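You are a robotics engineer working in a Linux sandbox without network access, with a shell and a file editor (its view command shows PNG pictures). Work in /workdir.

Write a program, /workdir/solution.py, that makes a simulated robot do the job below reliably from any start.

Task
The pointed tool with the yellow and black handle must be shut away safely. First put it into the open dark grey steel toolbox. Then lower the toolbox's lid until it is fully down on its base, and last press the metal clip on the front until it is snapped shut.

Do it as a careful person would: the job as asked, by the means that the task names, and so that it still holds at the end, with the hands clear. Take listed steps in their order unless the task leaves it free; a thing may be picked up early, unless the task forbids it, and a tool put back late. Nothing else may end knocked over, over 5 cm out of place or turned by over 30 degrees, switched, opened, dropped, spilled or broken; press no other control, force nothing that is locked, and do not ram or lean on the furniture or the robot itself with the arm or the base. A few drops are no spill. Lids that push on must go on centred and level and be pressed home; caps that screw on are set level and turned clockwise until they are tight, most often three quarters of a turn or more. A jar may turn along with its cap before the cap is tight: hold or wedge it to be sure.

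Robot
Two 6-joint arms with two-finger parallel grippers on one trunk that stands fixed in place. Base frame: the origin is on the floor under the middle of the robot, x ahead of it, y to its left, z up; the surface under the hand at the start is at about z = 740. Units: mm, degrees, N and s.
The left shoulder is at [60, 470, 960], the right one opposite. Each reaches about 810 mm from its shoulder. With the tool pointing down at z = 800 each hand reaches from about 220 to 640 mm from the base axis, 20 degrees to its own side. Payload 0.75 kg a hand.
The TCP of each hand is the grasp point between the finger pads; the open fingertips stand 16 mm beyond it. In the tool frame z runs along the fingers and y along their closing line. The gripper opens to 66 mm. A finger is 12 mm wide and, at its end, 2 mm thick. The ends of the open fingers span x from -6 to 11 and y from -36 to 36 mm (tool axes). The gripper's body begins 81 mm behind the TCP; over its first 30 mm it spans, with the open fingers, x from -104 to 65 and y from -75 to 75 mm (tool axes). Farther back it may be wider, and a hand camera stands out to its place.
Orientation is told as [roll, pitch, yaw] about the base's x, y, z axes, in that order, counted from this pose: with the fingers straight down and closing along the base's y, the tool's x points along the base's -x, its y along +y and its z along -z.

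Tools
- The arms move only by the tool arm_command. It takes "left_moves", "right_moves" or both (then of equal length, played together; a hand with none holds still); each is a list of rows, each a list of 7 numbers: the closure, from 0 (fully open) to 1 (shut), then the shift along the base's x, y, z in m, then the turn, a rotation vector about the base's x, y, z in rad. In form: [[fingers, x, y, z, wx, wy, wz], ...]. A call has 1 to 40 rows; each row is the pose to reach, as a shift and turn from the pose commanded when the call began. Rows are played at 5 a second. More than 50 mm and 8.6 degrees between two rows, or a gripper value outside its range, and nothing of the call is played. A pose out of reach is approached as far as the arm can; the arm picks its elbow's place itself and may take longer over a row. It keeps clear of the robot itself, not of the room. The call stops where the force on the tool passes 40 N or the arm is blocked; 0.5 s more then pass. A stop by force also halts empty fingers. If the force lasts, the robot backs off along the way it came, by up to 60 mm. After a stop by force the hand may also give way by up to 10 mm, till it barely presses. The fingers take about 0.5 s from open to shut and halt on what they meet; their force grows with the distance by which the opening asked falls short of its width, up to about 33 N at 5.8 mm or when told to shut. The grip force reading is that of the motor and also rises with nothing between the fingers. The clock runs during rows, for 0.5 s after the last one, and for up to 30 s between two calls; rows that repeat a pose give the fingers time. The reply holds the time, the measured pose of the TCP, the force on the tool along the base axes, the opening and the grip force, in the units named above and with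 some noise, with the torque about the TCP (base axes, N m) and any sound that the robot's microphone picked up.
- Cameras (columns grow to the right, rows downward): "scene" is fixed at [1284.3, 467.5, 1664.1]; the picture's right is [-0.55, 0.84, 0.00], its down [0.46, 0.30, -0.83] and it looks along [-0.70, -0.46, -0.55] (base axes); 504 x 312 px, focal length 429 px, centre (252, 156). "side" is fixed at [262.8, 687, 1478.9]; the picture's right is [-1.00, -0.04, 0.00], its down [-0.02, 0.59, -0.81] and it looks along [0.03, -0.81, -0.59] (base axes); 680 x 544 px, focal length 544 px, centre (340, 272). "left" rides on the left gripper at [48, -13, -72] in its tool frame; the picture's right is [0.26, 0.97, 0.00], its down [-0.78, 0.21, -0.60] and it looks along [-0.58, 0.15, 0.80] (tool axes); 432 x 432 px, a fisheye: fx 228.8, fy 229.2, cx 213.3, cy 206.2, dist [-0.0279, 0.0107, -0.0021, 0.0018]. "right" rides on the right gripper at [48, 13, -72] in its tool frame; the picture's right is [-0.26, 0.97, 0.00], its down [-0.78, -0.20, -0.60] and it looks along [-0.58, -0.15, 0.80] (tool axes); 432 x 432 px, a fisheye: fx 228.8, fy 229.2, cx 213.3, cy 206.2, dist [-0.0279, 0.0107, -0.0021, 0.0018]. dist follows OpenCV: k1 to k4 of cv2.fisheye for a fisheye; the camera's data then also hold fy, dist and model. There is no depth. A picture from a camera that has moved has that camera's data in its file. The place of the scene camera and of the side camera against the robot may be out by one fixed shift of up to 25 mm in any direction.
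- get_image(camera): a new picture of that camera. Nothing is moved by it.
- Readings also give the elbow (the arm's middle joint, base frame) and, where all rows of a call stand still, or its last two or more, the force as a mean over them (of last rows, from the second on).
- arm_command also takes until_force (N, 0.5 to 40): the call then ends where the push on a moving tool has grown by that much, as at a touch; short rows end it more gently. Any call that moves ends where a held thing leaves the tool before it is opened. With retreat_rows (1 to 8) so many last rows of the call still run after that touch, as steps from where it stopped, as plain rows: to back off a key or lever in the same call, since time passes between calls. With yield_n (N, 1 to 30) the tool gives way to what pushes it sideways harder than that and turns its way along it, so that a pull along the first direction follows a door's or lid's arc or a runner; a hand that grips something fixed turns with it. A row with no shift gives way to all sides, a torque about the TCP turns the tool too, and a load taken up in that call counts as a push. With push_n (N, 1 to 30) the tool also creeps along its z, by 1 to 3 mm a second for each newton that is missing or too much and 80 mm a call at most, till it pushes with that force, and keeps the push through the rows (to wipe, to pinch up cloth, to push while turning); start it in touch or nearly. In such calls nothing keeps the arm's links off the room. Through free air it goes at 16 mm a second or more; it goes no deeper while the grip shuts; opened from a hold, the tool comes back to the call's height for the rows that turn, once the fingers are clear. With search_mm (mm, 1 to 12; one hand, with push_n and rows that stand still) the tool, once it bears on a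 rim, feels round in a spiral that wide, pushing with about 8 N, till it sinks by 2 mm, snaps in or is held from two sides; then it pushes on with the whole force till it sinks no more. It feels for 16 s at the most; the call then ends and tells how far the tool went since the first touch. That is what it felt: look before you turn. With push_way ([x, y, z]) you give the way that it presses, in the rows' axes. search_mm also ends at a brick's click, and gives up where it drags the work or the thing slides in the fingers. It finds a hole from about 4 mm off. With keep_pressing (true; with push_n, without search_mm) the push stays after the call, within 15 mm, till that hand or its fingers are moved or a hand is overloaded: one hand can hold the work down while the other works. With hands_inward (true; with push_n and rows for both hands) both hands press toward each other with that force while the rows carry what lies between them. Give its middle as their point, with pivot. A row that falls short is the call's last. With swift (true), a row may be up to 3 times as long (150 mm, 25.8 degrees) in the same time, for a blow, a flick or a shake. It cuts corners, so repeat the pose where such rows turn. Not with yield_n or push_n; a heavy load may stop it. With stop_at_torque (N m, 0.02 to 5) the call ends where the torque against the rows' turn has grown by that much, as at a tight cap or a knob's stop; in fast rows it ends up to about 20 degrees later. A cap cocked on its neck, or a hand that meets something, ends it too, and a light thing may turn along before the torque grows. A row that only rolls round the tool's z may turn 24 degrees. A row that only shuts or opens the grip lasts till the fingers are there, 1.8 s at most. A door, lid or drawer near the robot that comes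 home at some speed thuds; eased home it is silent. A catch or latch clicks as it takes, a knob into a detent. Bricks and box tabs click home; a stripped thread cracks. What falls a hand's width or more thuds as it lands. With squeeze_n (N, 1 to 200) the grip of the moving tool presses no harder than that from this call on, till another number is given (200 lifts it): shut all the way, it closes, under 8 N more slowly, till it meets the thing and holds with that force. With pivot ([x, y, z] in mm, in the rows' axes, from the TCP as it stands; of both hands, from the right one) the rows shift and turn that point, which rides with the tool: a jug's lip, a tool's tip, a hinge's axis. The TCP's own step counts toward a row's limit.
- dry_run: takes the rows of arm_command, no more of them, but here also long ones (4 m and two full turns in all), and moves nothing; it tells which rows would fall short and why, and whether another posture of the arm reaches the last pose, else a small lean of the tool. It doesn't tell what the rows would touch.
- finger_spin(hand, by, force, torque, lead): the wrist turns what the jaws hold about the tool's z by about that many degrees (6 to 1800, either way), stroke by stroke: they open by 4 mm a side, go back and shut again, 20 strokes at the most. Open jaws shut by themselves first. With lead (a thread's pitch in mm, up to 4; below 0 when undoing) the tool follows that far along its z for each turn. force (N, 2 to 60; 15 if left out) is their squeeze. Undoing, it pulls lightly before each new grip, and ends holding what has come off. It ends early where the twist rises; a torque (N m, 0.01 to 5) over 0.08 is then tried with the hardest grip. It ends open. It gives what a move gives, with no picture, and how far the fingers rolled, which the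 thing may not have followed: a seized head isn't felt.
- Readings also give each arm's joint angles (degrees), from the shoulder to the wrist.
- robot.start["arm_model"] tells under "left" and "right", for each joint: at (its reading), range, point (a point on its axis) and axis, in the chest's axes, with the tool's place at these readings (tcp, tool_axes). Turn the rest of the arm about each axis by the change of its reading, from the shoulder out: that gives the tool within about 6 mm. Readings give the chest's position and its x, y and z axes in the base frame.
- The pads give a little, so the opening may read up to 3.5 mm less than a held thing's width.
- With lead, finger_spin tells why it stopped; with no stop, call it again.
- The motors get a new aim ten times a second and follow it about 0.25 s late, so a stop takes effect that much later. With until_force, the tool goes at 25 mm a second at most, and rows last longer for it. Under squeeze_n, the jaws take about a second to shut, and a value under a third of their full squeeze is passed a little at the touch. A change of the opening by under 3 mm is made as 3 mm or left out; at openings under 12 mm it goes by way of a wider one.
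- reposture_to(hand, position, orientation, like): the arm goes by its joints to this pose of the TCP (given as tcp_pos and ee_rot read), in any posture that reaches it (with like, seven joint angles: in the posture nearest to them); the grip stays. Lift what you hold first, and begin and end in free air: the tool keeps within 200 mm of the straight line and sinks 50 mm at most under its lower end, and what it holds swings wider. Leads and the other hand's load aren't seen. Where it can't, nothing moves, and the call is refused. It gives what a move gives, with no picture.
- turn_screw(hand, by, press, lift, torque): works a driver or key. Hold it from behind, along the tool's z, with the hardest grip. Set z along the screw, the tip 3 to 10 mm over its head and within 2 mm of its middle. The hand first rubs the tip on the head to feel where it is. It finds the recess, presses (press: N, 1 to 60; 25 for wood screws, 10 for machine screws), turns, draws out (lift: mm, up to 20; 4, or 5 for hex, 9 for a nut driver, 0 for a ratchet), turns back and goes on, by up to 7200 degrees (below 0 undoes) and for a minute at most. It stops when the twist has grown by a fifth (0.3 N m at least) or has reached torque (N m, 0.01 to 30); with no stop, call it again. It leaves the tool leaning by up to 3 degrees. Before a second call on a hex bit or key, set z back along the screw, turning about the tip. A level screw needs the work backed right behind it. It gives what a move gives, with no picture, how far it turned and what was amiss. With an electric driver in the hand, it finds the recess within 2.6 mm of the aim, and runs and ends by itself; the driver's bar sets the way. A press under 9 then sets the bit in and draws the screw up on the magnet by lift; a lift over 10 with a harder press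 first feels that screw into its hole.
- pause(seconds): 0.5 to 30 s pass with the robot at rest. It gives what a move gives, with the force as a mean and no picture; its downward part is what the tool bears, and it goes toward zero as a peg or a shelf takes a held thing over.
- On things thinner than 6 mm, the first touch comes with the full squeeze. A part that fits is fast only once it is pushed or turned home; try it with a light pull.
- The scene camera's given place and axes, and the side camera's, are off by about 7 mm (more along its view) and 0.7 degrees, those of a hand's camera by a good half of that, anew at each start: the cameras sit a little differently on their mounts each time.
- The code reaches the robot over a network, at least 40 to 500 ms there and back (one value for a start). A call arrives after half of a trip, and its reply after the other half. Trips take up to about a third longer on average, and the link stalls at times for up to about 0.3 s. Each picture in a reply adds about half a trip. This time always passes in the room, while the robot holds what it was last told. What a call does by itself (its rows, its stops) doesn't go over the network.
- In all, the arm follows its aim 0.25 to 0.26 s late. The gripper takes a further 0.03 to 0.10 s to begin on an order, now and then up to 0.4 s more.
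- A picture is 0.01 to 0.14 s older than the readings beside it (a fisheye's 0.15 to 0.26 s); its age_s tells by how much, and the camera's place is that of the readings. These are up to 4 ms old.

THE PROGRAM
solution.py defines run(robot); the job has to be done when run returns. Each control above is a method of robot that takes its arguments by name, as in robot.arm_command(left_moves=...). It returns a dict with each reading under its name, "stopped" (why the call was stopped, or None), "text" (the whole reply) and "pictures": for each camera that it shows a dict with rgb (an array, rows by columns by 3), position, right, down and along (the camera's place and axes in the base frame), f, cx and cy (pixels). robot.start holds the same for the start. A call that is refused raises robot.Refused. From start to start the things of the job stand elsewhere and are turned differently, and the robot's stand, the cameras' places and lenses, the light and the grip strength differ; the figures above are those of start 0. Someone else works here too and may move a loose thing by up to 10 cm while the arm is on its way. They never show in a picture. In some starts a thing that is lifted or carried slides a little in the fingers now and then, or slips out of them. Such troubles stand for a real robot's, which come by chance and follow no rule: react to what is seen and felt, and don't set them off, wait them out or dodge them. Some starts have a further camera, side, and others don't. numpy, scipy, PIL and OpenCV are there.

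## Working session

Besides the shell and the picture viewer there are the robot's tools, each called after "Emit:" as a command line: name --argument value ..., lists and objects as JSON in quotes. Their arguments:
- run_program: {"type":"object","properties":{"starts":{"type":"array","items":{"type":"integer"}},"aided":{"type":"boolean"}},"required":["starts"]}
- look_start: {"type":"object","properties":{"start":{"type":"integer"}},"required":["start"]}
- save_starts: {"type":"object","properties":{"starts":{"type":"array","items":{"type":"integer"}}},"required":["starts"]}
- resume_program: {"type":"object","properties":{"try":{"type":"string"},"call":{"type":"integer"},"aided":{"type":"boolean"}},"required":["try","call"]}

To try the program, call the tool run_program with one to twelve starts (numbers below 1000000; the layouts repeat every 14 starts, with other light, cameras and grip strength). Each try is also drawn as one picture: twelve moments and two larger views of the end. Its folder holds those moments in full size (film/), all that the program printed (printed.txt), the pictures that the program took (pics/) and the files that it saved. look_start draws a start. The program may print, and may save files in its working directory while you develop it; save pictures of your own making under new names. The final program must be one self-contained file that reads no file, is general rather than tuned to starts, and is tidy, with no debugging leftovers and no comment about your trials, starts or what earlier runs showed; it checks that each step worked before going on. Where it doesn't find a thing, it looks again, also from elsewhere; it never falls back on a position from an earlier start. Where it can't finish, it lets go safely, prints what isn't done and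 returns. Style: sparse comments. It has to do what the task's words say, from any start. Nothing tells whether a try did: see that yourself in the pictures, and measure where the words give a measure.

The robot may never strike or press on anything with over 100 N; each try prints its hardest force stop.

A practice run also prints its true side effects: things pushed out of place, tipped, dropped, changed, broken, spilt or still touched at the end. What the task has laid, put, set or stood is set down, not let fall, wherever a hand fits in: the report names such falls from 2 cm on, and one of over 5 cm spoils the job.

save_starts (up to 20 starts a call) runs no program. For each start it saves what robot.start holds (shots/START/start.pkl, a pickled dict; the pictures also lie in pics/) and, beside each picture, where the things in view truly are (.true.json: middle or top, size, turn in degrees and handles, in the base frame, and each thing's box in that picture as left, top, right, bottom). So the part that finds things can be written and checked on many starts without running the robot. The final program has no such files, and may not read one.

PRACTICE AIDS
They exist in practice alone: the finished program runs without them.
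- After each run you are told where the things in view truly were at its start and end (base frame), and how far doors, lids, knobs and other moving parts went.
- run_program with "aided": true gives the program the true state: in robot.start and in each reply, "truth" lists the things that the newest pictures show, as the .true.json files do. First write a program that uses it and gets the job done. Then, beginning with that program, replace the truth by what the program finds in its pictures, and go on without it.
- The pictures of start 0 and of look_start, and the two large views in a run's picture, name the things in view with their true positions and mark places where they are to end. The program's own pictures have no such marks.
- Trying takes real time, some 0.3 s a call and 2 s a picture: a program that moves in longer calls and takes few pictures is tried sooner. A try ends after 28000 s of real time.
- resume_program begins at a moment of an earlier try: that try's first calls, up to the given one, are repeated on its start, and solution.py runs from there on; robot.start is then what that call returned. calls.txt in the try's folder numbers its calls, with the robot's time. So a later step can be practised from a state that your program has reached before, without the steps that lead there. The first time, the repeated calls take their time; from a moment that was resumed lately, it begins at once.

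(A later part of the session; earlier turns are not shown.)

View /workdir/runs/031_start70/film.png

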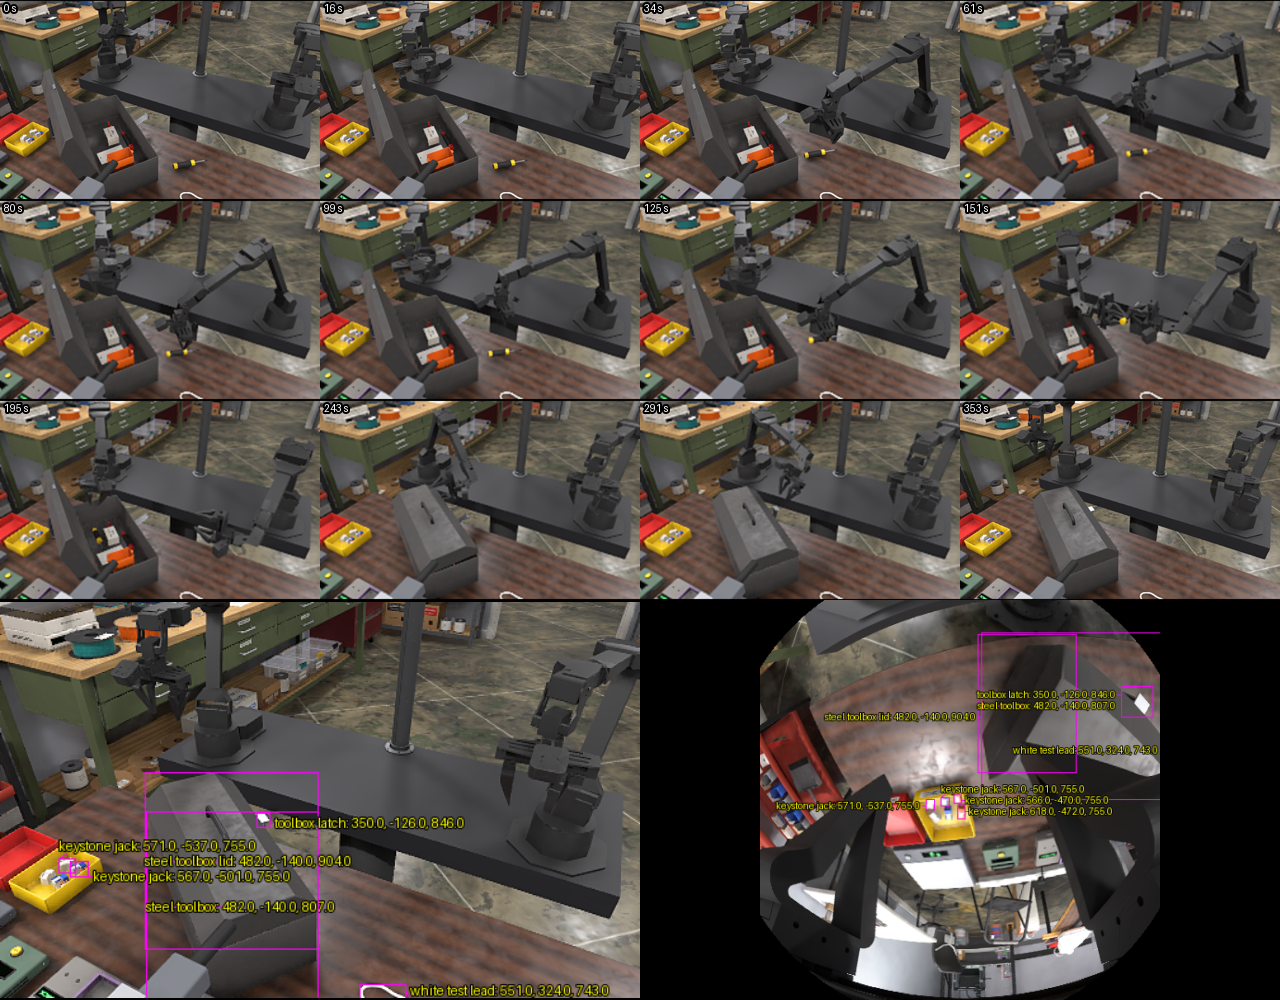

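```bash
cd /workdir && cat mk.sh && wc -l src/*.py && cat src/a_geom.py src/b_view.py
```

```text
cat src/*.py > solution.py; [ "$1" = dbg ] && cat dbg.py >> solution.py; python3 -c "import ast;ast.parse(open('solution.py').read())"; wc -l solution.py
  174 src/a_geom.py
  345 src/b_view.py
  322 src/c_arm.py
  524 src/d_job.py
 1365 total
import contextlib
import copy
import itertools

import cv2
import numpy as np
from scipy.optimize import least_squares
from scipy.spatial import ConvexHull
from scipy.spatial.transform import Rotation

TABLE = 740.0
AHEAD, LEFT, UP = np.eye(3)
DOWN = np.diag([-1.0, 1.0, -1.0])
rad = np.radians
norm = np.linalg.norm


class Failed(Exception):
    pass


# ---------------------------------------------------------------- geometry

def unit(v):
    return np.asarray(v, float) / norm(v, axis=-1, keepdims=True)


def rot(v):
    return Rotation.from_rotvec(v).as_matrix()


def rotvec(R):
    return Rotation.from_matrix(R).as_rotvec()


def frame(z, x):
    """Hand orientation with the fingers along z and the camera's side toward x."""
    z = unit(z)
    y = unit(np.cross(z, x))
    return np.column_stack([np.cross(y, z), y, z])


def astride(axis, z):
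    """Hand orientation with the camera's side along axis and the fingers about along z."""
    y = unit(np.cross(z, axis))
    return np.column_stack([axis, y, np.cross(axis, y)])


def block(xs, ys, zs):
    return np.array(list(itertools.product(xs, ys, zs)), float)


def faces(corners):
    return np.unique(ConvexHull(corners).equations.round(5), axis=0)


def hidden(points, eye, solids, grow=-1.0):
    """Which points a convex solid hides from the eye."""
    out = np.zeros(len(points), bool)
    for planes in solids:
        a = points @ planes[:, :3].T + planes[:, 3] - grow
        b = planes[:, :3] @ eye + planes[:, 3] - grow
        t = a / np.where(np.abs(a - b) < 1e-9, 1e-9, a - b)
        enter = np.where(a > 0, np.where(b > 0, 2, t), 0).max(1)
        leave = np.where(b > 0, t, 1).min(1)
        out |= enter < leave
    return out


def hand_parts(gap):
    """Corners of the gripper's convex parts in the tool frame."""
    parts = [block((-32, 26), (-75, 75), (-115, -81)), block((-104, -30), (-28, 28), (-135, -81)),
             block((-35, 35), (-35, 35), (-230, -111))]
    for side in (-1, 1):
        inner = gap / 2
        finger = np.vstack([block((-6, 11), (inner, inner + 2), (16,)),
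                            block((-21, 22), (inner + 3, inner + 38), (-48, -81))])
        parts.append(finger * [1, side, 1])
    return parts


# Toolbox frame: origin under its middle, x from the front to the hinge, y to the left, z up.
HALF_X, HALF_Y, RIM, WALL = 105.0, 230.0, 135.0, 4.0
LID_OPEN, LATCH_OPEN = 105.0, 70.0
LID_PROFILE = [(0, 0), (210, 0), (210, 22), (165, 55), (45, 55), (0, 22)]
LATCH_Y, LATCH_HALF = -66.0, 18.0


def on_lid(out, y, up, angle):
    c, s = np.cos(rad(angle)), np.sin(rad(angle))
    return np.array([HALF_X - out * c + up * s, y, RIM + 1 + out * s + up * c])


def on_latch(out, y, front, angle):
    c, s = np.cos(rad(angle)), np.sin(rad(angle))
    return np.array([-HALF_X - 3 - out * s - front * c, LATCH_Y + y, 60 + out * c - front * s])


def loop(corners):
    return list(zip(corners, list(corners[1:]) + [corners[0]]))


def along_lines(lines, step):
    points, ways = [], []
    for a, b in np.array(lines, float):
        n = max(2, int(norm(b - a) / step))
        points.append(a + (b - a) * ((np.arange(n) + 0.5) / n)[:, None])
        ways.append(np.tile(unit(b - a), (n, 1)))
    return np.vstack(points), np.vstack(ways)


def latch_lines(angle):
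    w = LATCH_HALF
    plate = [(on_latch(0, y, 8, angle), on_latch(89, y, 8, angle)) for y in (-w, w)]
    return plate + loop([on_latch(91, y, f, angle) for y, f in ((-w, -2), (w, -2), (w, 18), (-w, 18))])


class Toolbox:
    def __init__(self, origin, yaw, lid=LID_OPEN, latch=LATCH_OPEN):
        self.origin, self.yaw, self.lid, self.latch = np.array(origin, float), yaw, lid, latch
        self.R = rot(UP * yaw)
        self.lid_known = True

    def moved(self, shift, turn=0.0):
        box = copy.copy(self)
        box.origin, box.yaw, box.R = self.origin + shift, self.yaw + turn, rot(UP * (self.yaw + turn))
        return box

    def with_lid(self, angle):
        box = copy.copy(self)
        box.lid = angle
        return box

    def world(self, p):
        return np.asarray(p, float) @ self.R.T + self.origin

    def local(self, p):
        return (np.asarray(p, float) - self.origin) @ self.R

    def parts(self):
        X, Y, Z = (-HALF_X, HALF_X), (-HALF_Y, HALF_Y), (0, RIM)
        parts = [block(X, Y, (0, WALL))]
        for s in (-1, 1):
            parts.append(block((s * HALF_X, s * (HALF_X - WALL)), Y, Z))
            parts.append(block(X, (s * HALF_Y, s * (HALF_Y - WALL)), Z))
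        parts.append(np.array([on_lid(out, y, up, self.lid) for out, up in LID_PROFILE for y in Y]))
        latch = block((0, 94), (-LATCH_HALF, LATCH_HALF), (5, 11))
        return parts + [np.array([on_latch(*p, self.latch) for p in latch])]

    def solids(self):
        return [faces(corners) for corners in self.parts()]

    def obstacles(self):
        base = block((-HALF_X, HALF_X), (-HALF_Y, HALF_Y), (0, RIM))
        handle = [on_lid(*p, self.lid) for p in block((95, 115), (-65, 65), (55, 92))]
        lid, latch = self.parts()[-2:]
        if not self.lid_known:
            lid = np.vstack([self.with_lid(angle).parts()[-2] for angle in np.linspace(0, LID_OPEN, 6)])
        return [faces(self.world(corners)) for corners in (base, handle, lid, latch)]

    def outline(self, eye, step):
        """Points on the edges that show from the eye, and the edges' directions, in the box frame."""
        X, Y = HALF_X, HALF_Y
        plan = np.array([(-X, -Y), (-X, Y), (X, Y), (X, -Y)])
        lines = [((*p, 0), (*p, RIM)) for p in plan]
        lines += loop([(*p, 0) for p in plan]) + loop([(*p, RIM) for p in plan])
        lines += loop([(*(p - np.sign(p) * WALL), WALL) for p in plan])
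        ends = [[on_lid(out, y, up, self.lid) for out, up in LID_PROFILE] for y in (-Y, Y)]
        lines += loop(ends[0]) + loop(ends[1]) + list(zip(*ends))[1:]
        small = loop([(-X, y, z) for y, z in ((-152, 7), (-28, 7), (-28, 27), (-152, 27))])
        small += latch_lines(self.latch)
        points, ways = (np.vstack(v) for v in zip(along_lines(lines, step), along_lines(small, step / 2)))
        shown = ~hidden(points, self.local(eye), self.solids())
        return points[shown], ways[shown]


# ---------------------------------------------------------------- pictures

def disc(radius):
    return cv2.getStructuringElement(cv2.MORPH_ELLIPSE, (2 * radius + 1,) * 2)


def widened(image, spread):
    return cv2.GaussianBlur(cv2.dilate(image, disc(spread)), (0, 0), 0.7 * spread) if spread else image


class View:
    """A picture with its camera; for a hand camera also the hand's pose and opening."""
    BINS = 12

    def __init__(self, picture, hand=None, mount=(0, 0, 0)):
        self.rgb = np.asarray(picture["rgb"])
        self.eye = np.array(picture["position"], float)
        self.axes = np.array([picture[k] for k in ("right", "down", "along")], float)
        self.f = np.array([picture["f"], picture.get("fy", picture["f"])])
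        self.centre = np.array([picture["cx"], picture["cy"]]) - 0.5
        self.bend = picture["dist"] if picture.get("model") == "fisheye" else None
        self.hand = hand
        if hand is not None:
            self.eye += hand[1] @ mount
        self.size = np.array(self.rgb.shape[1::-1])
        self._edges = {}

    def turn(self, tilt):
        """Turns the hand and its camera about the TCP."""
        p, R, gap = self.hand
        self.eye, self.axes, self.hand = p + tilt @ (self.eye - p), self.axes @ tilt.T, (p, tilt @ R, gap)

    def _stretch(self, angle):
        return 1 + np.polyval([*self.bend[::-1], 0], angle ** 2)

    def pixels(self, points):
        q = (points - self.eye) @ self.axes.T
        if self.bend is None:
            return self.centre + self.f * q[..., :2] / np.maximum(q[..., 2:], 1)
        r = norm(q[..., :2], axis=-1, keepdims=True) + 1e-9
        angle = np.arctan2(r, q[..., 2:])
        return self.centre + self.f * q[..., :2] / r * angle * self._stretch(angle)

    def rays(self, pixels):
        xy = (np.asarray(pixels, float) - self.centre) / self.f
        r = norm(xy, axis=-1, keepdims=True) + 1e-9
        angle = np.arctan(r) if self.bend is None else r
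        if self.bend is not None:
            for _ in range(6):
                angle = r / self._stretch(angle)
        return np.concatenate([xy / r * np.sin(angle), np.cos(angle)], -1) @ self.axes

    def sees(self, points):
        px = self.pixels(points)
        ok = ((px > 2) & (px < self.size - 3)).all(-1)
        if self.hand is not None:
            p, R, gap = self.hand
            ok &= norm((px - self.centre) / self.f, axis=-1) < 0.98
            ok &= ~hidden((points - p) @ R, (self.eye - p) @ R, [faces(c) for c in hand_parts(gap)], 3)
        return ok

    def edges(self, spread=0):
        """Edge strength from 0 to 1 for each direction of the edge's normal."""
        if spread not in self._edges:
            if spread:
                maps = [widened(m, spread) for m in self.edges()]
            else:
                r, g, b = cv2.split(np.log(cv2.GaussianBlur(self.rgb.astype(np.float32), (0, 0), 0.8) + 20))
                tones = cv2.merge([(r + g + b) / 3, r - g, 0.7 * (g - b)])
                gx, gy = (cv2.Sobel(tones, -1, *d, scale=0.125) for d in ((1, 0), (0, 1)))
                angles = np.arange(self.BINS) * np.pi / self.BINS
                slope = [np.sqrt(cv2.GaussianBlur(((gx * np.cos(a) + gy * np.sin(a)) ** 2).sum(2), (0, 0), 0.7))
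                         for a in angles]
                maps = []
                for i, across in enumerate(slope):
                    lengthwise = slope[i - self.BINS // 2]
                    maps.append(np.maximum(across - 1.5 * lengthwise, 0) / (across + 0.025))
            self._edges[spread] = np.array(maps, np.float32)
        return self._edges[spread]

    def trace(self, points, ways):
        """Pixels of edge points, their normals in the picture and the normals' bins."""
        px = self.pixels(points)
        way = self.pixels(points + ways) - px
        angle = np.arctan2(way[..., 0], -way[..., 1])
        bins = np.rint(angle / np.pi * self.BINS).astype(int) % self.BINS
        return px, np.stack([np.cos(angle), np.sin(angle)], -1), bins

    def edge_at(self, px, bins, spread=0):
        at = np.clip(px, 0, self.size - 1.001)
        x, y = at[..., 0].astype(int), at[..., 1].astype(int)
        u, v = at[..., 0] - x, at[..., 1] - y
        m = self.edges(spread)
        value = ((m[bins, y, x] * (1 - u) + m[bins, y, x + 1] * u) * (1 - v)
                 + (m[bins, y + 1, x] * (1 - u) + m[bins, y + 1, x + 1] * u) * v)
        return value * (at == px).all(-1)

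    def match(self, points, ways, spread=0):
        px, _, bins = self.trace(points, ways)
        return self.edge_at(px, bins, spread).mean(-1)


# ---------------------------------------------------------------- finding the toolbox

CELL = 5.0


def displaced(points, ways, pivot, move):
    """Turns by move[3:] about the pivot and shifts by move[:3]; move may be a batch."""
    R = np.swapaxes(rot(move[..., 3:]), -1, -2)
    return (points - pivot) @ R + pivot + move[..., None, :3], ways @ R


def shown_edges(view, box, pivot, move, step):
    back = rot(-move[3:])
    points, ways = box.outline(back @ (view.eye - pivot - move[:3]) + pivot, step)
    points, ways = box.world(points), ways @ box.R.T
    ok = view.sees(displaced(points, ways, pivot, move)[0])
    return points[ok], ways[ok]


def snap(view, points, ways, pivot, move, sigma):
    """Pulls the model's edges onto the picture's."""
    for reach in (6, 4, 3, 2, 2):
        px, normals, bins = view.trace(*displaced(points, ways, pivot, move))
        steps = np.arange(-reach, reach + 0.1, 0.5)
        found = view.edge_at(px[:, None] + normals[:, None] * steps[:, None], bins[:, None])
        weight = found ** 4 * np.exp(-(steps / reach) ** 2)
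        near = np.abs(steps - steps[weight.argmax(1)][:, None]) <= 1.5
        offset = (weight * near) @ steps / ((weight * near).sum(1) + 1e-9)
        trust = (found * near).max(1) ** 2
        nudged = view.pixels(displaced(points, ways, pivot, move + 0.01 * np.diag(sigma))[0])
        J = (((nudged - px) * normals).sum(-1) / 0.01).T
        change = np.zeros(6)
        for _ in range(5):
            w = trust / (1 + ((offset - J @ change) / (0.3 * reach)) ** 2) ** 2 / 2
            change = np.linalg.solve(J.T * w @ J + np.eye(6), J.T * w @ offset - move / sigma)
        move = move + change * sigma
    return move


def fit_box(view, box, pivot, sigma, samples):
    """The displacement, within about sigma, that lays the box model on the picture, and its score."""
    random = np.random.default_rng(0)
    points, ways = shown_edges(view, box, pivot, np.zeros(6), 20)
    if len(points) < 25:
        return np.zeros(6), 0.0
    moves = np.zeros((1, 6))
    if samples:
        for spread, width, keep in ((6, 1.0, 100), (4, 0.3, 60), (2, 0.15, 40)):
            moves = moves[np.arange(samples) % len(moves)] + random.normal(size=(samples, 6)) * sigma * width
            score = view.match(*displaced(points, ways, pivot, moves), spread) - 0.002 * ((moves / sigma) ** 2).sum(1)
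            moves = moves[np.argsort(-score)[:keep]]
        moves = moves[:36:3]
    points, ways = shown_edges(view, box, pivot, moves[0], 10)
    moves = np.array([snap(view, points, ways, pivot, m, sigma) for m in moves])
    score = view.match(*displaced(points, ways, pivot, moves)) - 0.002 * ((moves / sigma) ** 2).sum(1)
    move = moves[score.argmax()]
    points, ways = shown_edges(view, box, pivot, move, 6)
    move = snap(view, points, ways, pivot, move, sigma)
    return move, view.match(*displaced(points, ways, pivot, move))


def search_box(view, was=None):
    """Score and place of the toolbox: near where it was, or else anywhere ahead of the robot."""
    places = block(np.arange(300, 720, 12), np.arange(-400, 330, 12), (TABLE,))
    yaws, lid, latch = rad(np.arange(-75, 76, 4)), LID_OPEN, LATCH_OPEN
    if was is not None:
        places = places[norm(places - was.origin, axis=1) < 140]
        yaws, lid, latch = was.yaw + rad(np.arange(-32, 33, 4)), was.lid, was.latch
    guesses = []
    for yaw in yaws:
        box = Toolbox(places.mean(0), yaw, lid, latch)
        points, ways = box.outline(view.eye, 30)
        score = view.match(places[:, None] + points @ box.R.T, ways @ box.R.T, 2)
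        guesses.append((score.max(), places[score.argmax()], yaw))
    found = []
    for _, place, yaw in sorted(guesses, key=lambda g: -g[0])[:6]:
        box = Toolbox(place, yaw, lid, latch)
        move, score = fit_box(view, box, place + UP * RIM, np.r_[20, 20, 15, rad([0.8, 0.8, 3])], 300)
        found.append((score, box.moved(move[:3], move[5])))
    return max(found, key=lambda f: f[0])


def refit_box(view, box, doubt):
    """The box as it lies against this hand's readings, the hand's angular error, and the score."""
    move, score = fit_box(view, box, view.hand[0], np.r_[[doubt] * 3, rad([3.5] * 3)], 2500)
    tilt = rot(-move[3:])
    return box.moved(tilt @ move[:3]), tilt, score


def lid_angle(view, box):
    def score(angle):
        return view.match(*shown_edges(view, box.with_lid(angle), box.origin, np.zeros(6), 8), 1)

    return max([0, *np.arange(15, LID_OPEN + 1, 1.5)], key=score)


def latch_angle(view, box):
    def score(angle):
        points, ways = along_lines(latch_lines(angle), 3)
        points = box.world(points)
        return view.match(points, ways @ box.R.T, 1)

    return max(np.arange(0.0, 90, 2), key=score)


def floor_room(view, box):
    """For each cell of the box's floor, the signed distance to the things that lie there."""
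    xs, ys = np.arange(-HALF_X, HALF_X, CELL), np.arange(-HALF_Y, HALF_Y, CELL)
    cells = block(xs + CELL / 2, ys + CELL / 2, (WALL + 2,))
    shown = view.sees(box.world(cells)) & ~hidden(cells, box.local(view.eye), box.solids(), 1.5)
    px = np.clip(np.rint(view.pixels(box.world(cells))), 0, view.size - 1).astype(int)
    tone = np.log(cv2.GaussianBlur(view.rgb.astype(np.float32), (0, 0), 1.0)[px[:, 1], px[:, 0]] + 20)
    tone = np.column_stack([tone.mean(1), tone - tone.mean(1, keepdims=True)])
    tone -= np.median(tone[shown], axis=0) if shown.any() else 0
    taken = shown & ((tone[:, 0] > 0.55) | (np.ptp(tone[:, 1:], axis=1) > 0.3))
    outside, inside = (cv2.distanceTransform(np.uint8(m).reshape(len(xs), -1), cv2.DIST_L2, 5) for m in (~taken, taken))
    room = (outside - inside) * CELL
    return np.where(shown.reshape(room.shape), room, np.minimum(room, 16))


# ---------------------------------------------------------------- finding the fingers

FINGER_EDGES = np.array([[(6.4, 0.3, 16), (-0.6, 0.3, 16)], [(-0.6, 0.3, 16), (-21.6, 5.6, -45.6)],
                         [(8.6, 3, 15.5), (18.1, 22.5, -30.8)], [(0.3, 2.6, -8.3), (-16.1, 7, -55.4)]])
FINGER_HOLES = block((12.7, 0.8, -11.1), (7.9,), (-62.3,))


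def fit_mount(view):
    """How far the hand's camera sits off its given place (tool axes), from the open fingers, and the score."""
    p, R, gap = view.hand
    edges, holes = (np.vstack([(part + LEFT * gap / 2) * [1, side, 1] for side in (1, -1)]) @ R.T + p
                    for part in (FINGER_EDGES, FINGER_HOLES))
    points, ways = along_lines(edges, 3)
    grey = np.log(view.rgb.astype(np.float32).mean(2) + 10)
    filled = cv2.morphologyEx(cv2.GaussianBlur(grey, (0, 0), 1.2), cv2.MORPH_CLOSE, disc(6))
    dark = cv2.GaussianBlur(filled - grey, (0, 0), 1.5).clip(0)
    dark /= dark + 0.25
    sigma = np.r_[5, 5, 5, rad([0.25] * 3)]
    random, moves = np.random.default_rng(0), np.zeros((1, 6))
    for spread, width, samples, keep in ((4, 1, 4000, 100), (2, 0.2, 2000, 50), (1, 0.08, 1000, 20), (0, 0.04, 500, 1)):
        moves = moves[np.arange(samples) % len(moves)] + random.normal(size=(samples, 6)) * sigma * width
        px = np.float32(view.pixels(displaced(holes, holes, view.eye, moves)[0]))
        score = (view.match(*displaced(points, 0.3 * ways, view.eye, moves), spread)
                 + 0.7 * cv2.remap(widened(dark, spread), px, None, cv2.INTER_LINEAR).mean(1)
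                 - 0.003 * ((moves / sigma) ** 2).sum(1))
        moves = moves[np.argsort(-score)[:keep]]
    return -moves[0, :3] @ R, score.max()


# ---------------------------------------------------------------- finding the tool

HANDLE_RADIUS, CAP_LENGTH, CAP_SPAN, TIP = 11.5, 18.0, 72.0, 105.0


def yellow_spots(view):
    """Direction and solid angle of each yellow patch."""
    r, g, b = cv2.split(cv2.GaussianBlur(view.rgb.astype(np.float32), (0, 0), 0.7))
    yellow = (np.minimum(r, g) - b - 0.5 * np.abs(r - g)) / (np.maximum(r, g) + 15)
    count, labels, stats, _ = cv2.connectedComponentsWithStats((yellow > 0.19).astype(np.uint8))
    spots = []
    for i in np.flatnonzero(stats[1:, cv2.CC_STAT_AREA] >= 6) + 1:
        ys, xs = np.nonzero(labels == i)
        peak = np.percentile(yellow[ys, xs], 85)
        if peak > 0.26:
            px = np.column_stack([xs, ys])[yellow[ys, xs] > 0.5 * peak]
            rays = view.rays(px)
            areas = norm(np.cross(view.rays(px + [1, 0]) - rays, view.rays(px + [0, 1]) - rays), axis=1)
            spots.append((unit(areas @ rays), areas.sum()))
    return spots


def cap_look(eye, centre, outward):
    """Direction and solid angle that a cap of the handle shows."""
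    across = frame(outward, outward[[1, 2, 0]] * [1, -1, 2] + 0.1)[:, :2]
    turn = np.linspace(0, 2 * np.pi, 32, endpoint=False)
    ring = np.column_stack([np.cos(turn), np.sin(turn)]) @ across.T
    points = centre + np.vstack([ring * HANDLE_RADIUS, outward * CAP_LENGTH / 2]) - eye
    facing = np.vstack([ring * 2 * CAP_LENGTH / len(turn), outward * HANDLE_RADIUS]) * np.pi * HANDLE_RADIUS
    areas = np.maximum(-(facing * points).sum(1), 0) / norm(points, axis=1) ** 3 + 1e-12
    return unit(areas @ unit(points)), areas.sum()


def lying(height, doubt):
    return lambda middle, axis: [(middle[2] - height) / doubt, axis[2] / 0.08]


def near(place, way, doubt, turn):
    return lambda middle, axis: [*(middle - place) / doubt, *np.cross(axis, way) / rad(turn)]


def held(hand, place, way):
    p, R = hand
    return lambda middle, axis: [*((middle - p) @ R - place) / [20, 1.5, 8], *np.cross(axis @ R, way) / rad([2, 15, 2])]


def find_tool(view, prior):
    """The handle that best fits the picture and the prior, as (middle, direction to the tip, cost), or None."""
    grey = cv2.GaussianBlur(view.rgb.astype(np.float32).max(2), (0, 0), 0.7)
    pixel = 1 / view.f[0]
    spots = [(ray, area, view.eye + ray * np.sqrt(430 / area)) for ray, area in yellow_spots(view)]
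    best = None
    for pair in itertools.combinations(spots, 2):
        (ray0, area0, at0), (ray1, area1, at1) = pair
        depth = CAP_SPAN / norm(ray0 - ray1)
        if not (0.06 < area0 / area1 < 16 and 0.3 < norm((at0 + at1) / 2 - view.eye) / depth < 2.5):
            continue
        slack = 0.6 * pixel + 0.6 / depth
        spread = 0.07 + 1.2 * pixel / np.sqrt(min(area0, area1))

        def misfit(x):
            axis = unit(x[3:])
            out = [[10 * (norm(x[3:]) - 1)], prior(x[:3], axis)]
            for (ray, area, _), side in zip(pair, (-1, 1)):
                seen, size = cap_look(view.eye, x[:3] + side * axis * CAP_SPAN / 2, side * axis)
                lack = np.log((np.sqrt(size) + pixel) ** 2 / area) / spread
                # Glare or a finger may take away part of a cap.
                out += [(seen - ray) / slack, [min(lack, np.arcsinh(lack))]]
            return np.concatenate(out)

        way = unit(ray1 - ray0) if norm(at1 - at0) > 130 else unit(at1 - at0)
        fit = least_squares(misfit, np.r_[(at0 + at1) / 2, way], x_scale=[20, 20, 20, 0.3, 0.3, 0.3], max_nfev=25)
        middle, axis = fit.x[:3], unit(fit.x[3:])
        facing = np.cross(axis, unit(np.cross(view.eye - middle, axis))) * HANDLE_RADIUS
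        line = view.pixels(middle + facing + np.array([-36, 36, -16, -8, 0, 8, 16])[:, None] * axis)
        tone = grey[tuple(np.clip(np.rint(line), 0, view.size - 1).astype(int).T[::-1])]
        dark = np.median(tone[2:]) / tone[:2].max()
        cost = 2 * fit.cost + (max(dark - 0.45, 0) / 0.08) ** 2
        if cost < (best[2] if best else 16):
            best = middle, axis * shaft_side(view, middle, axis), cost
    return best


def shaft_side(view, middle, axis):
    """1 if the shaft leaves the handle along axis, -1 if against it."""
    across = unit(np.cross(axis, middle - view.eye))
    scores = []
    for side in (1, -1):
        line = middle + side * np.linspace(52, 84, 12)[:, None] * axis
        scores.append(max(view.match(np.vstack([line + (s - 3) * across, line + (s + 3) * across]), axis)
                          for s in np.arange(-3, 3.1)))
    return 1 if scores[0] >= scores[1] else -1
```

```bash
cd /workdir && cat src/c_arm.py
```

```text
# ---------------------------------------------------------------- the arms

CAMERA_BODY = block((20, 66), (-35, 35), (-112, -58))
TABLE_TOP = faces(block((-900, 1500), (-1500, 1500), (0, TABLE)))
PLATFORM = faces(block((-400, 185), (-700, 700), (0, 835)))


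def skin(gap):
    """Points all over the hand, in the tool frame."""
    parts = hand_parts(gap) + [CAMERA_BODY]
    lines = [pair for corners in parts for pair in itertools.combinations(corners, 2)]
    return np.vstack(parts + [along_lines(lines, 28)[0]])


def clearance(points, solids):
    return min((points @ planes[:, :3].T + planes[:, 3]).max(1).min() for planes in solids)


def over(value, limit, scale):
    return (np.maximum(value - limit, 0) / scale) ** 2


def tip_depth(R, gap):
    """How far the lowest corner of the fingertips lies under the TCP."""
    return -(block((-6, 11), (-gap / 2 - 2, gap / 2 + 2), (16,)) @ R[2]).min()


def backed(pose, by):
    return pose[0] - by * pose[1][:, 2], pose[1]


def raised(pose, by):
    return pose[0] + by * UP, pose[1]


class Arm:
    JOINTS = [0, 1, 3, 4, 5, 6]

    def __init__(self, robot, name):
        self.robot, self.name = robot, name
        model = robot.start["arm_model"][name]
        chest = np.array(robot.start["chest position"])
        self.zero, self.limits = rad(model["at"])[self.JOINTS], rad(model["range"])[self.JOINTS]
        self.pivots = np.array(model["point"])[self.JOINTS] + chest
        self.axes = unit(np.array(model["axis"])[self.JOINTS])
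        self.zero_pose = np.array(model["tcp"]) + chest, frame(model["tool_axes"][2], model["tool_axes"][0])
        self.shoulder = self.pivots[1]
        self.side = np.sign(self.shoulder[1])
        self.other = None
        self.box = None  # the toolbox as it lies against this arm's readings
        self.tilt = np.eye(3)  # turns the orientation that is read into the true one
        self.tool = None  # middle and direction of the held tool, in the tool frame
        self.mount, self.mount_score = np.zeros(3), 0.45
        self.wound = np.zeros(3)  # how far the command lies beyond a hand that leans on something
        self.heard = ""
        self.read(robot.start)
        self.grip = float(np.clip(1 - self.gap / 66, 0, 1))
        view = View(robot.start["pictures"][name])
        self.camera = (view.eye - self.p) @ self.R, view.axes @ self.R

    def read(self, reply):
        self.p = np.array(reply[self.name + "_tcp_pos"], float)
        self.R = Rotation.from_euler("xyz", reply[self.name + "_ee_rot"], degrees=True).as_matrix() @ DOWN
        self.q = rad(reply[self.name + "_joint angles"])[self.JOINTS]
        self.gap = reply[self.name + "_finger_gap"]
        self.force = np.array(reply[self.name + "_contact_force"], float)

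    @property
    def pose(self):
        return self.p, self.R

    def forward(self, q):
        R, shift, pivots, axes = np.eye(3), np.zeros(3), [], []
        for pivot, axis, turn in zip(self.pivots, self.axes, rot(self.axes * (q - self.zero)[:, None])):
            pivots.append(R @ pivot + shift)
            axes.append(R @ axis)
            shift, R = shift + R @ (pivot - turn @ pivot), R @ turn
        return R @ self.zero_pose[0] + shift, R @ self.zero_pose[1], np.array(pivots), np.array(axes)

    def stretch(self, pose):
        return norm(backed(pose, 200)[0] - self.shoulder)

    def posture(self, pose, q=None):
        """Joint angles for a pose, or None."""
        if self.stretch(pose) > 602:
            return None
        q = np.r_[self.q[0], rad([10, 90]), self.q[3:]] if q is None else q
        for _ in range(50):
            p, R, pivots, axes = self.forward(q)
            miss = np.r_[pose[0] - p, 200 * rotvec(pose[1] @ R.T)]
            if norm(miss) < 2:
                if q[4] < 0:
                    q = np.r_[q[:3], q[3] + np.pi, -q[4], q[5] + np.pi]
                q = (q + np.pi) % (2 * np.pi) - np.pi
                fine = (q > self.limits[:, 0] + 0.03).all() and (q < self.limits[:, 1] - 0.03).all() and q[4] > 0.2
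                return q if fine else None
            J = np.vstack([np.cross(axes, p - pivots).T, 200 * axes.T])
            step = np.linalg.solve(J.T @ J + 100 * np.eye(6), J.T @ miss)
            q = q + step * min(1, 0.5 / np.abs(step).max())
        return None

    def strain(self, pose):
        """A cost that grows toward the end of the reach and toward the joints' limits."""
        q = self.posture(pose)
        if q is None:
            return np.inf
        room = np.degrees(min((q - self.limits[:, 0]).min(), (self.limits[:, 1] - q).min(), q[4] - 0.2))
        return over(self.stretch(pose), 500, 25) + over(25, room, 8)

    def solids(self):
        parts = [corners @ self.R.T + self.p for corners in hand_parts(self.gap) + [CAMERA_BODY]]
        joints = self.forward(self.q)[2][[1, 2, 4]]
        cube = block(*[(-30, 30)] * 3)
        parts += [np.vstack([a + cube, b + cube]) for a, b in zip(joints, joints[1:])]
        return [faces(corners) for corners in parts]

    def route(self, pose):
        """Poses that lead to the given one through free air."""
        goal = self.posture(pose)
        if goal is None:
            raise Failed(f"the {self.name} arm cannot reach where it has to go")
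        solids = [TABLE_TOP, PLATFORM, *self.box.obstacles(), *self.other.solids()]
        points = skin(66 if self.tool is None else self.gap)
        if self.tool is not None:
            points = np.vstack([points, self.tool[0] + np.linspace(-55, TIP, 9)[:, None] * self.tool[1]])
        shares = np.linspace(0, 1, 17)[1:-1]
        ends = [clearance(points @ R.T + p, solids) for p, R in (self.pose, pose)]
        wanted = np.minimum(45, np.minimum(ends[0] + 150 * shares, ends[1] + 150 * shares[::-1]) - 10)
        turns = [self.forward(self.q + (goal - self.q) * s)[1] for s in shares]
        inward = unit((self.shoulder - (self.p + pose[0]) / 2) * [1, 1, 0])
        best = -25, None
        for lift, draw in sorted(itertools.product((0, 50, 110, 180, -50), (0, 60, 130, -60)), key=norm):
            poses, q, spare = [], self.q, 0
            for s, R, want in zip(shares, turns, wanted):
                p = self.p + (pose[0] - self.p) * s + np.sin(np.pi * s) ** 0.7 * (lift * UP + draw * inward)
                last, q = q, self.posture((p, R), q)
                if q is None or np.abs(q - last).max() > 0.8:
                    break
                poses.append((p, R))
                spare = min(spare, clearance(points @ R.T + p, solids) - want)
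            else:
                if spare > best[0] and np.abs(q - goal).max() < 0.8:
                    best = spare, poses + [pose]
                    if spare == 0:
                        break
        if best[1] is None:
            raise Failed(f"the {self.name} arm finds no free way")
        return best[1]

    def move(self, *poses, grip=None, step=30, rest=2, **options):
        """Goes in straight lines through the poses. Tells whether the call ran to its end.

        Rows are taken from the measured pose, so the lead that the soft joints need is carried over.
        """
        self.grip = self.grip if grip is None else grip
        way = [self.pose]
        for p, R in poses:
            p0, R0 = way[-1]
            turn = rotvec(R @ R0.T)
            n = int(max(norm(p - p0) / step, norm(turn) / rad(7))) + 1
            way += [(p0 + (p - p0) * i / n, rot(turn * i / n) @ R0) for i in range(1, n + 1)]
        way += [way[-1]] * rest
        for first in range(0, len(way) - 1, 40):
            (p0, R0), *part = way[first:first + 41]
            rows = [[self.grip, *((p - p0) / 1000).tolist(), *rotvec(R @ R0.T).tolist()] for p, R in part]
            reply = self.robot.arm_command(**{self.name + "_moves": rows}, **options)
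            self.read(reply)
            self.other.read(reply)
            self.heard += " ".join(line for line in reply["text"].splitlines() if line.startswith("heard"))
            for arm in (self, self.other):
                if arm.tool is not None and arm.gap < 12:
                    arm.tool = None
                    raise Failed("the tool slipped out of the fingers")
            if reply["stopped"]:
                self.wound = self.other.wound = np.zeros(3)
                return False
        return True

    def settle(self, pose, within=3, tries=3):
        for _ in range(tries):
            if norm(self.p - pose[0]) < within and norm(rotvec(pose[1] @ self.R.T)) < rad(within / 2 + 0.5):
                break
            if not self.move(pose, step=12):
                break

    def go(self, pose, within=4, **options):
        if self.move(pose, **options):
            self.settle(pose, within)
        if norm(self.p - pose[0]) > 25:
            raise Failed(f"the {self.name} arm is held up")

    def travel(self, pose, within=10, grip=None):
        for _ in range(3):
            if not self.move(*self.route(pose), grip=grip, step=36):
                break
            if norm(self.p - pose[0]) < 45:
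                return self.go(pose, within) if norm(self.p - pose[0]) > within else None
        raise Failed(f"the {self.name} arm is held up")

    def fingers(self, grip, squeeze=200):
        self.move(grip=grip, rest=6, squeeze_n=squeeze)

    def bear_down(self, force, most):
        """Sinks in short steps till the hand presses with that force. Tells whether it does."""
        lowest = self.p[2] - most
        for _ in range(16):
            step = min(6, 1.5 + (force - self.force[2]) / 2)
            if self.force[2] > force or self.p[2] < lowest or not self.move(raised(self.pose, -step), step=4):
                break
        return self.force[2] > force

    def lean(self, place, force):
        """Pushes level at a place, by asking for as much more as the arm gives: little outward, much sideways."""
        outward = (self.p - self.shoulder) * [1, 1, 0]
        gives = np.array([0.5 * unit(outward), np.cross(UP, outward) / 340])
        goal = place + gives.T @ gives @ force
        through = self.move((goal - self.wound, self.R), step=140, swift=True)
        self.wound = (goal - self.p) * through
        return through

    def withdraw(self):
        """Lets go of anything but the tool and backs out of where the hand works."""
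        if self.wound.any():
            self.move((self.p - 0.7 * self.wound, self.R))
            self.wound = np.zeros(3)
        if self.tool is None and self.grip > 0.4 and self.gap > 14:
            self.fingers(0.2)
        self.move(raised(self.pose, 110) if self.p[2] < TABLE + 120 else backed(self.pose, 80), step=20)

    def look(self):
        picture = self.robot.get_image(camera=self.name)["pictures"][self.name]
        view = View(picture)
        self.R = rot(rotvec(view.axes.T @ self.camera[1]))
        self.p = view.eye - self.R @ self.camera[0]
        hand = self.p, self.R, self.gap
        if self.gap > 60 and self.mount_score < 0.95:
            mount, score = fit_mount(View(picture, hand))
            if score > self.mount_score:
                self.mount, self.mount_score = mount, score
        return View(picture, hand, self.mount)

    def sight_box(self, doubt=12, lids=None, least=0.33):
        """Looks, and lays this arm's box on the picture. Gives the view, set right, and whether the box fits."""
        view = self.look()
        guesses = map(self.box.with_lid, lids or [self.box.lid])
        box, tilt, score = max((refit_box(view, guess, doubt) for guess in guesses), key=lambda fit: fit[2])
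        fits = score > least and abs(box.origin[2] - TABLE) < 30 and norm(rotvec(tilt)) < rad(16)
        if fits:
            self.box, self.tilt = box, tilt
        self.other.box.lid = self.box.lid
        view.turn(self.tilt)
        return view, fits

    def aim(self, p, R):
        """The pose to ask for, so that the hand stands as given in the box frame."""
        return self.box.world(p), self.tilt.T @ self.box.R @ R

    def shifted(self, *shifts):
        """The present pose, shifted along the box's axes."""
        return [(self.p + self.box.R @ shift, self.R) for shift in shifts]

    def pointing_at(self, target, back, side=None):
        """A pose that aims the fingers at a point from above, leaning as the reach needs."""
        outward = unit((target - self.shoulder) * [1, 1, 0])
        upright = frame(-UP, -outward if side is None else side)
        options = []
        for lean in range(0, 61, 10):
            pose = backed((target, rot(np.cross(outward, UP) * rad(lean)) @ upright), back)
            options.append(((lean / 15) ** 2, [pose], pose))
        return self.choose(options, "where it has to go")

    def easiest(self, options):
        """Of options (cost, poses, choice), the least sum of cost and strain, and its choice."""
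        best = np.inf, None
        for cost, poses, choice in sorted(options, key=lambda option: option[0]):
            if cost + over(max(map(self.stretch, poses)), 500, 25) < best[0]:
                cost += max(map(self.strain, poses))
                if cost < best[0]:
                    best = cost, choice
        return best

    def choose(self, options, what):
        choice = self.easiest(options)[1]
        if choice is None:
            raise Failed(f"the {self.name} arm cannot reach {what}")
        return choice

    def hold(self, middle, axis):
        self.tool = (middle - self.p) @ self.R * [1, 0, 1], unit(axis @ self.R * [1, 0, 1])

    def check_hold(self):
        """Measures how the tool lies in the fingers."""
        view = self.look()
        seen = find_tool(view, held(self.pose, *self.tool))
        if seen is not None:
            self.hold(seen[0], seen[1] * np.sign(seen[1] @ self.R @ self.tool[1]))

    def grasp(self, middle, axis):
        self.fingers(1.0)
        if not 16 < self.gap < 27:
            self.fingers(0.2)
            raise Failed(f"the {self.name} hand missed the tool")
        self.hold(middle, axis)

    def release(self, grip):
        self.tool = None
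        self.fingers(grip)

    def laying(self, way, roll=0, pitch=0):
        """The hand's orientation, from above, in which the held tool points this level way."""
        return rot(way * rad(roll)) @ astride(way, -UP) @ rot(LEFT * rad(pitch)) @ astride(self.tool[1], UP).T

    def lay(self, pose, slack):
        """Lowers the tool from just above the pose till it bears, lets go and lifts the fingers off it."""
        if self.move(raised(pose, 4), step=5):
            self.bear_down(11, self.p[2] - pose[0][2] + 8)
        if self.p[2] > pose[0][2] + slack:
            raise Failed("something is in the way of the tool")
        self.release(0.45)
        self.move(raised(self.pose, 35), step=10, rest=0)
```

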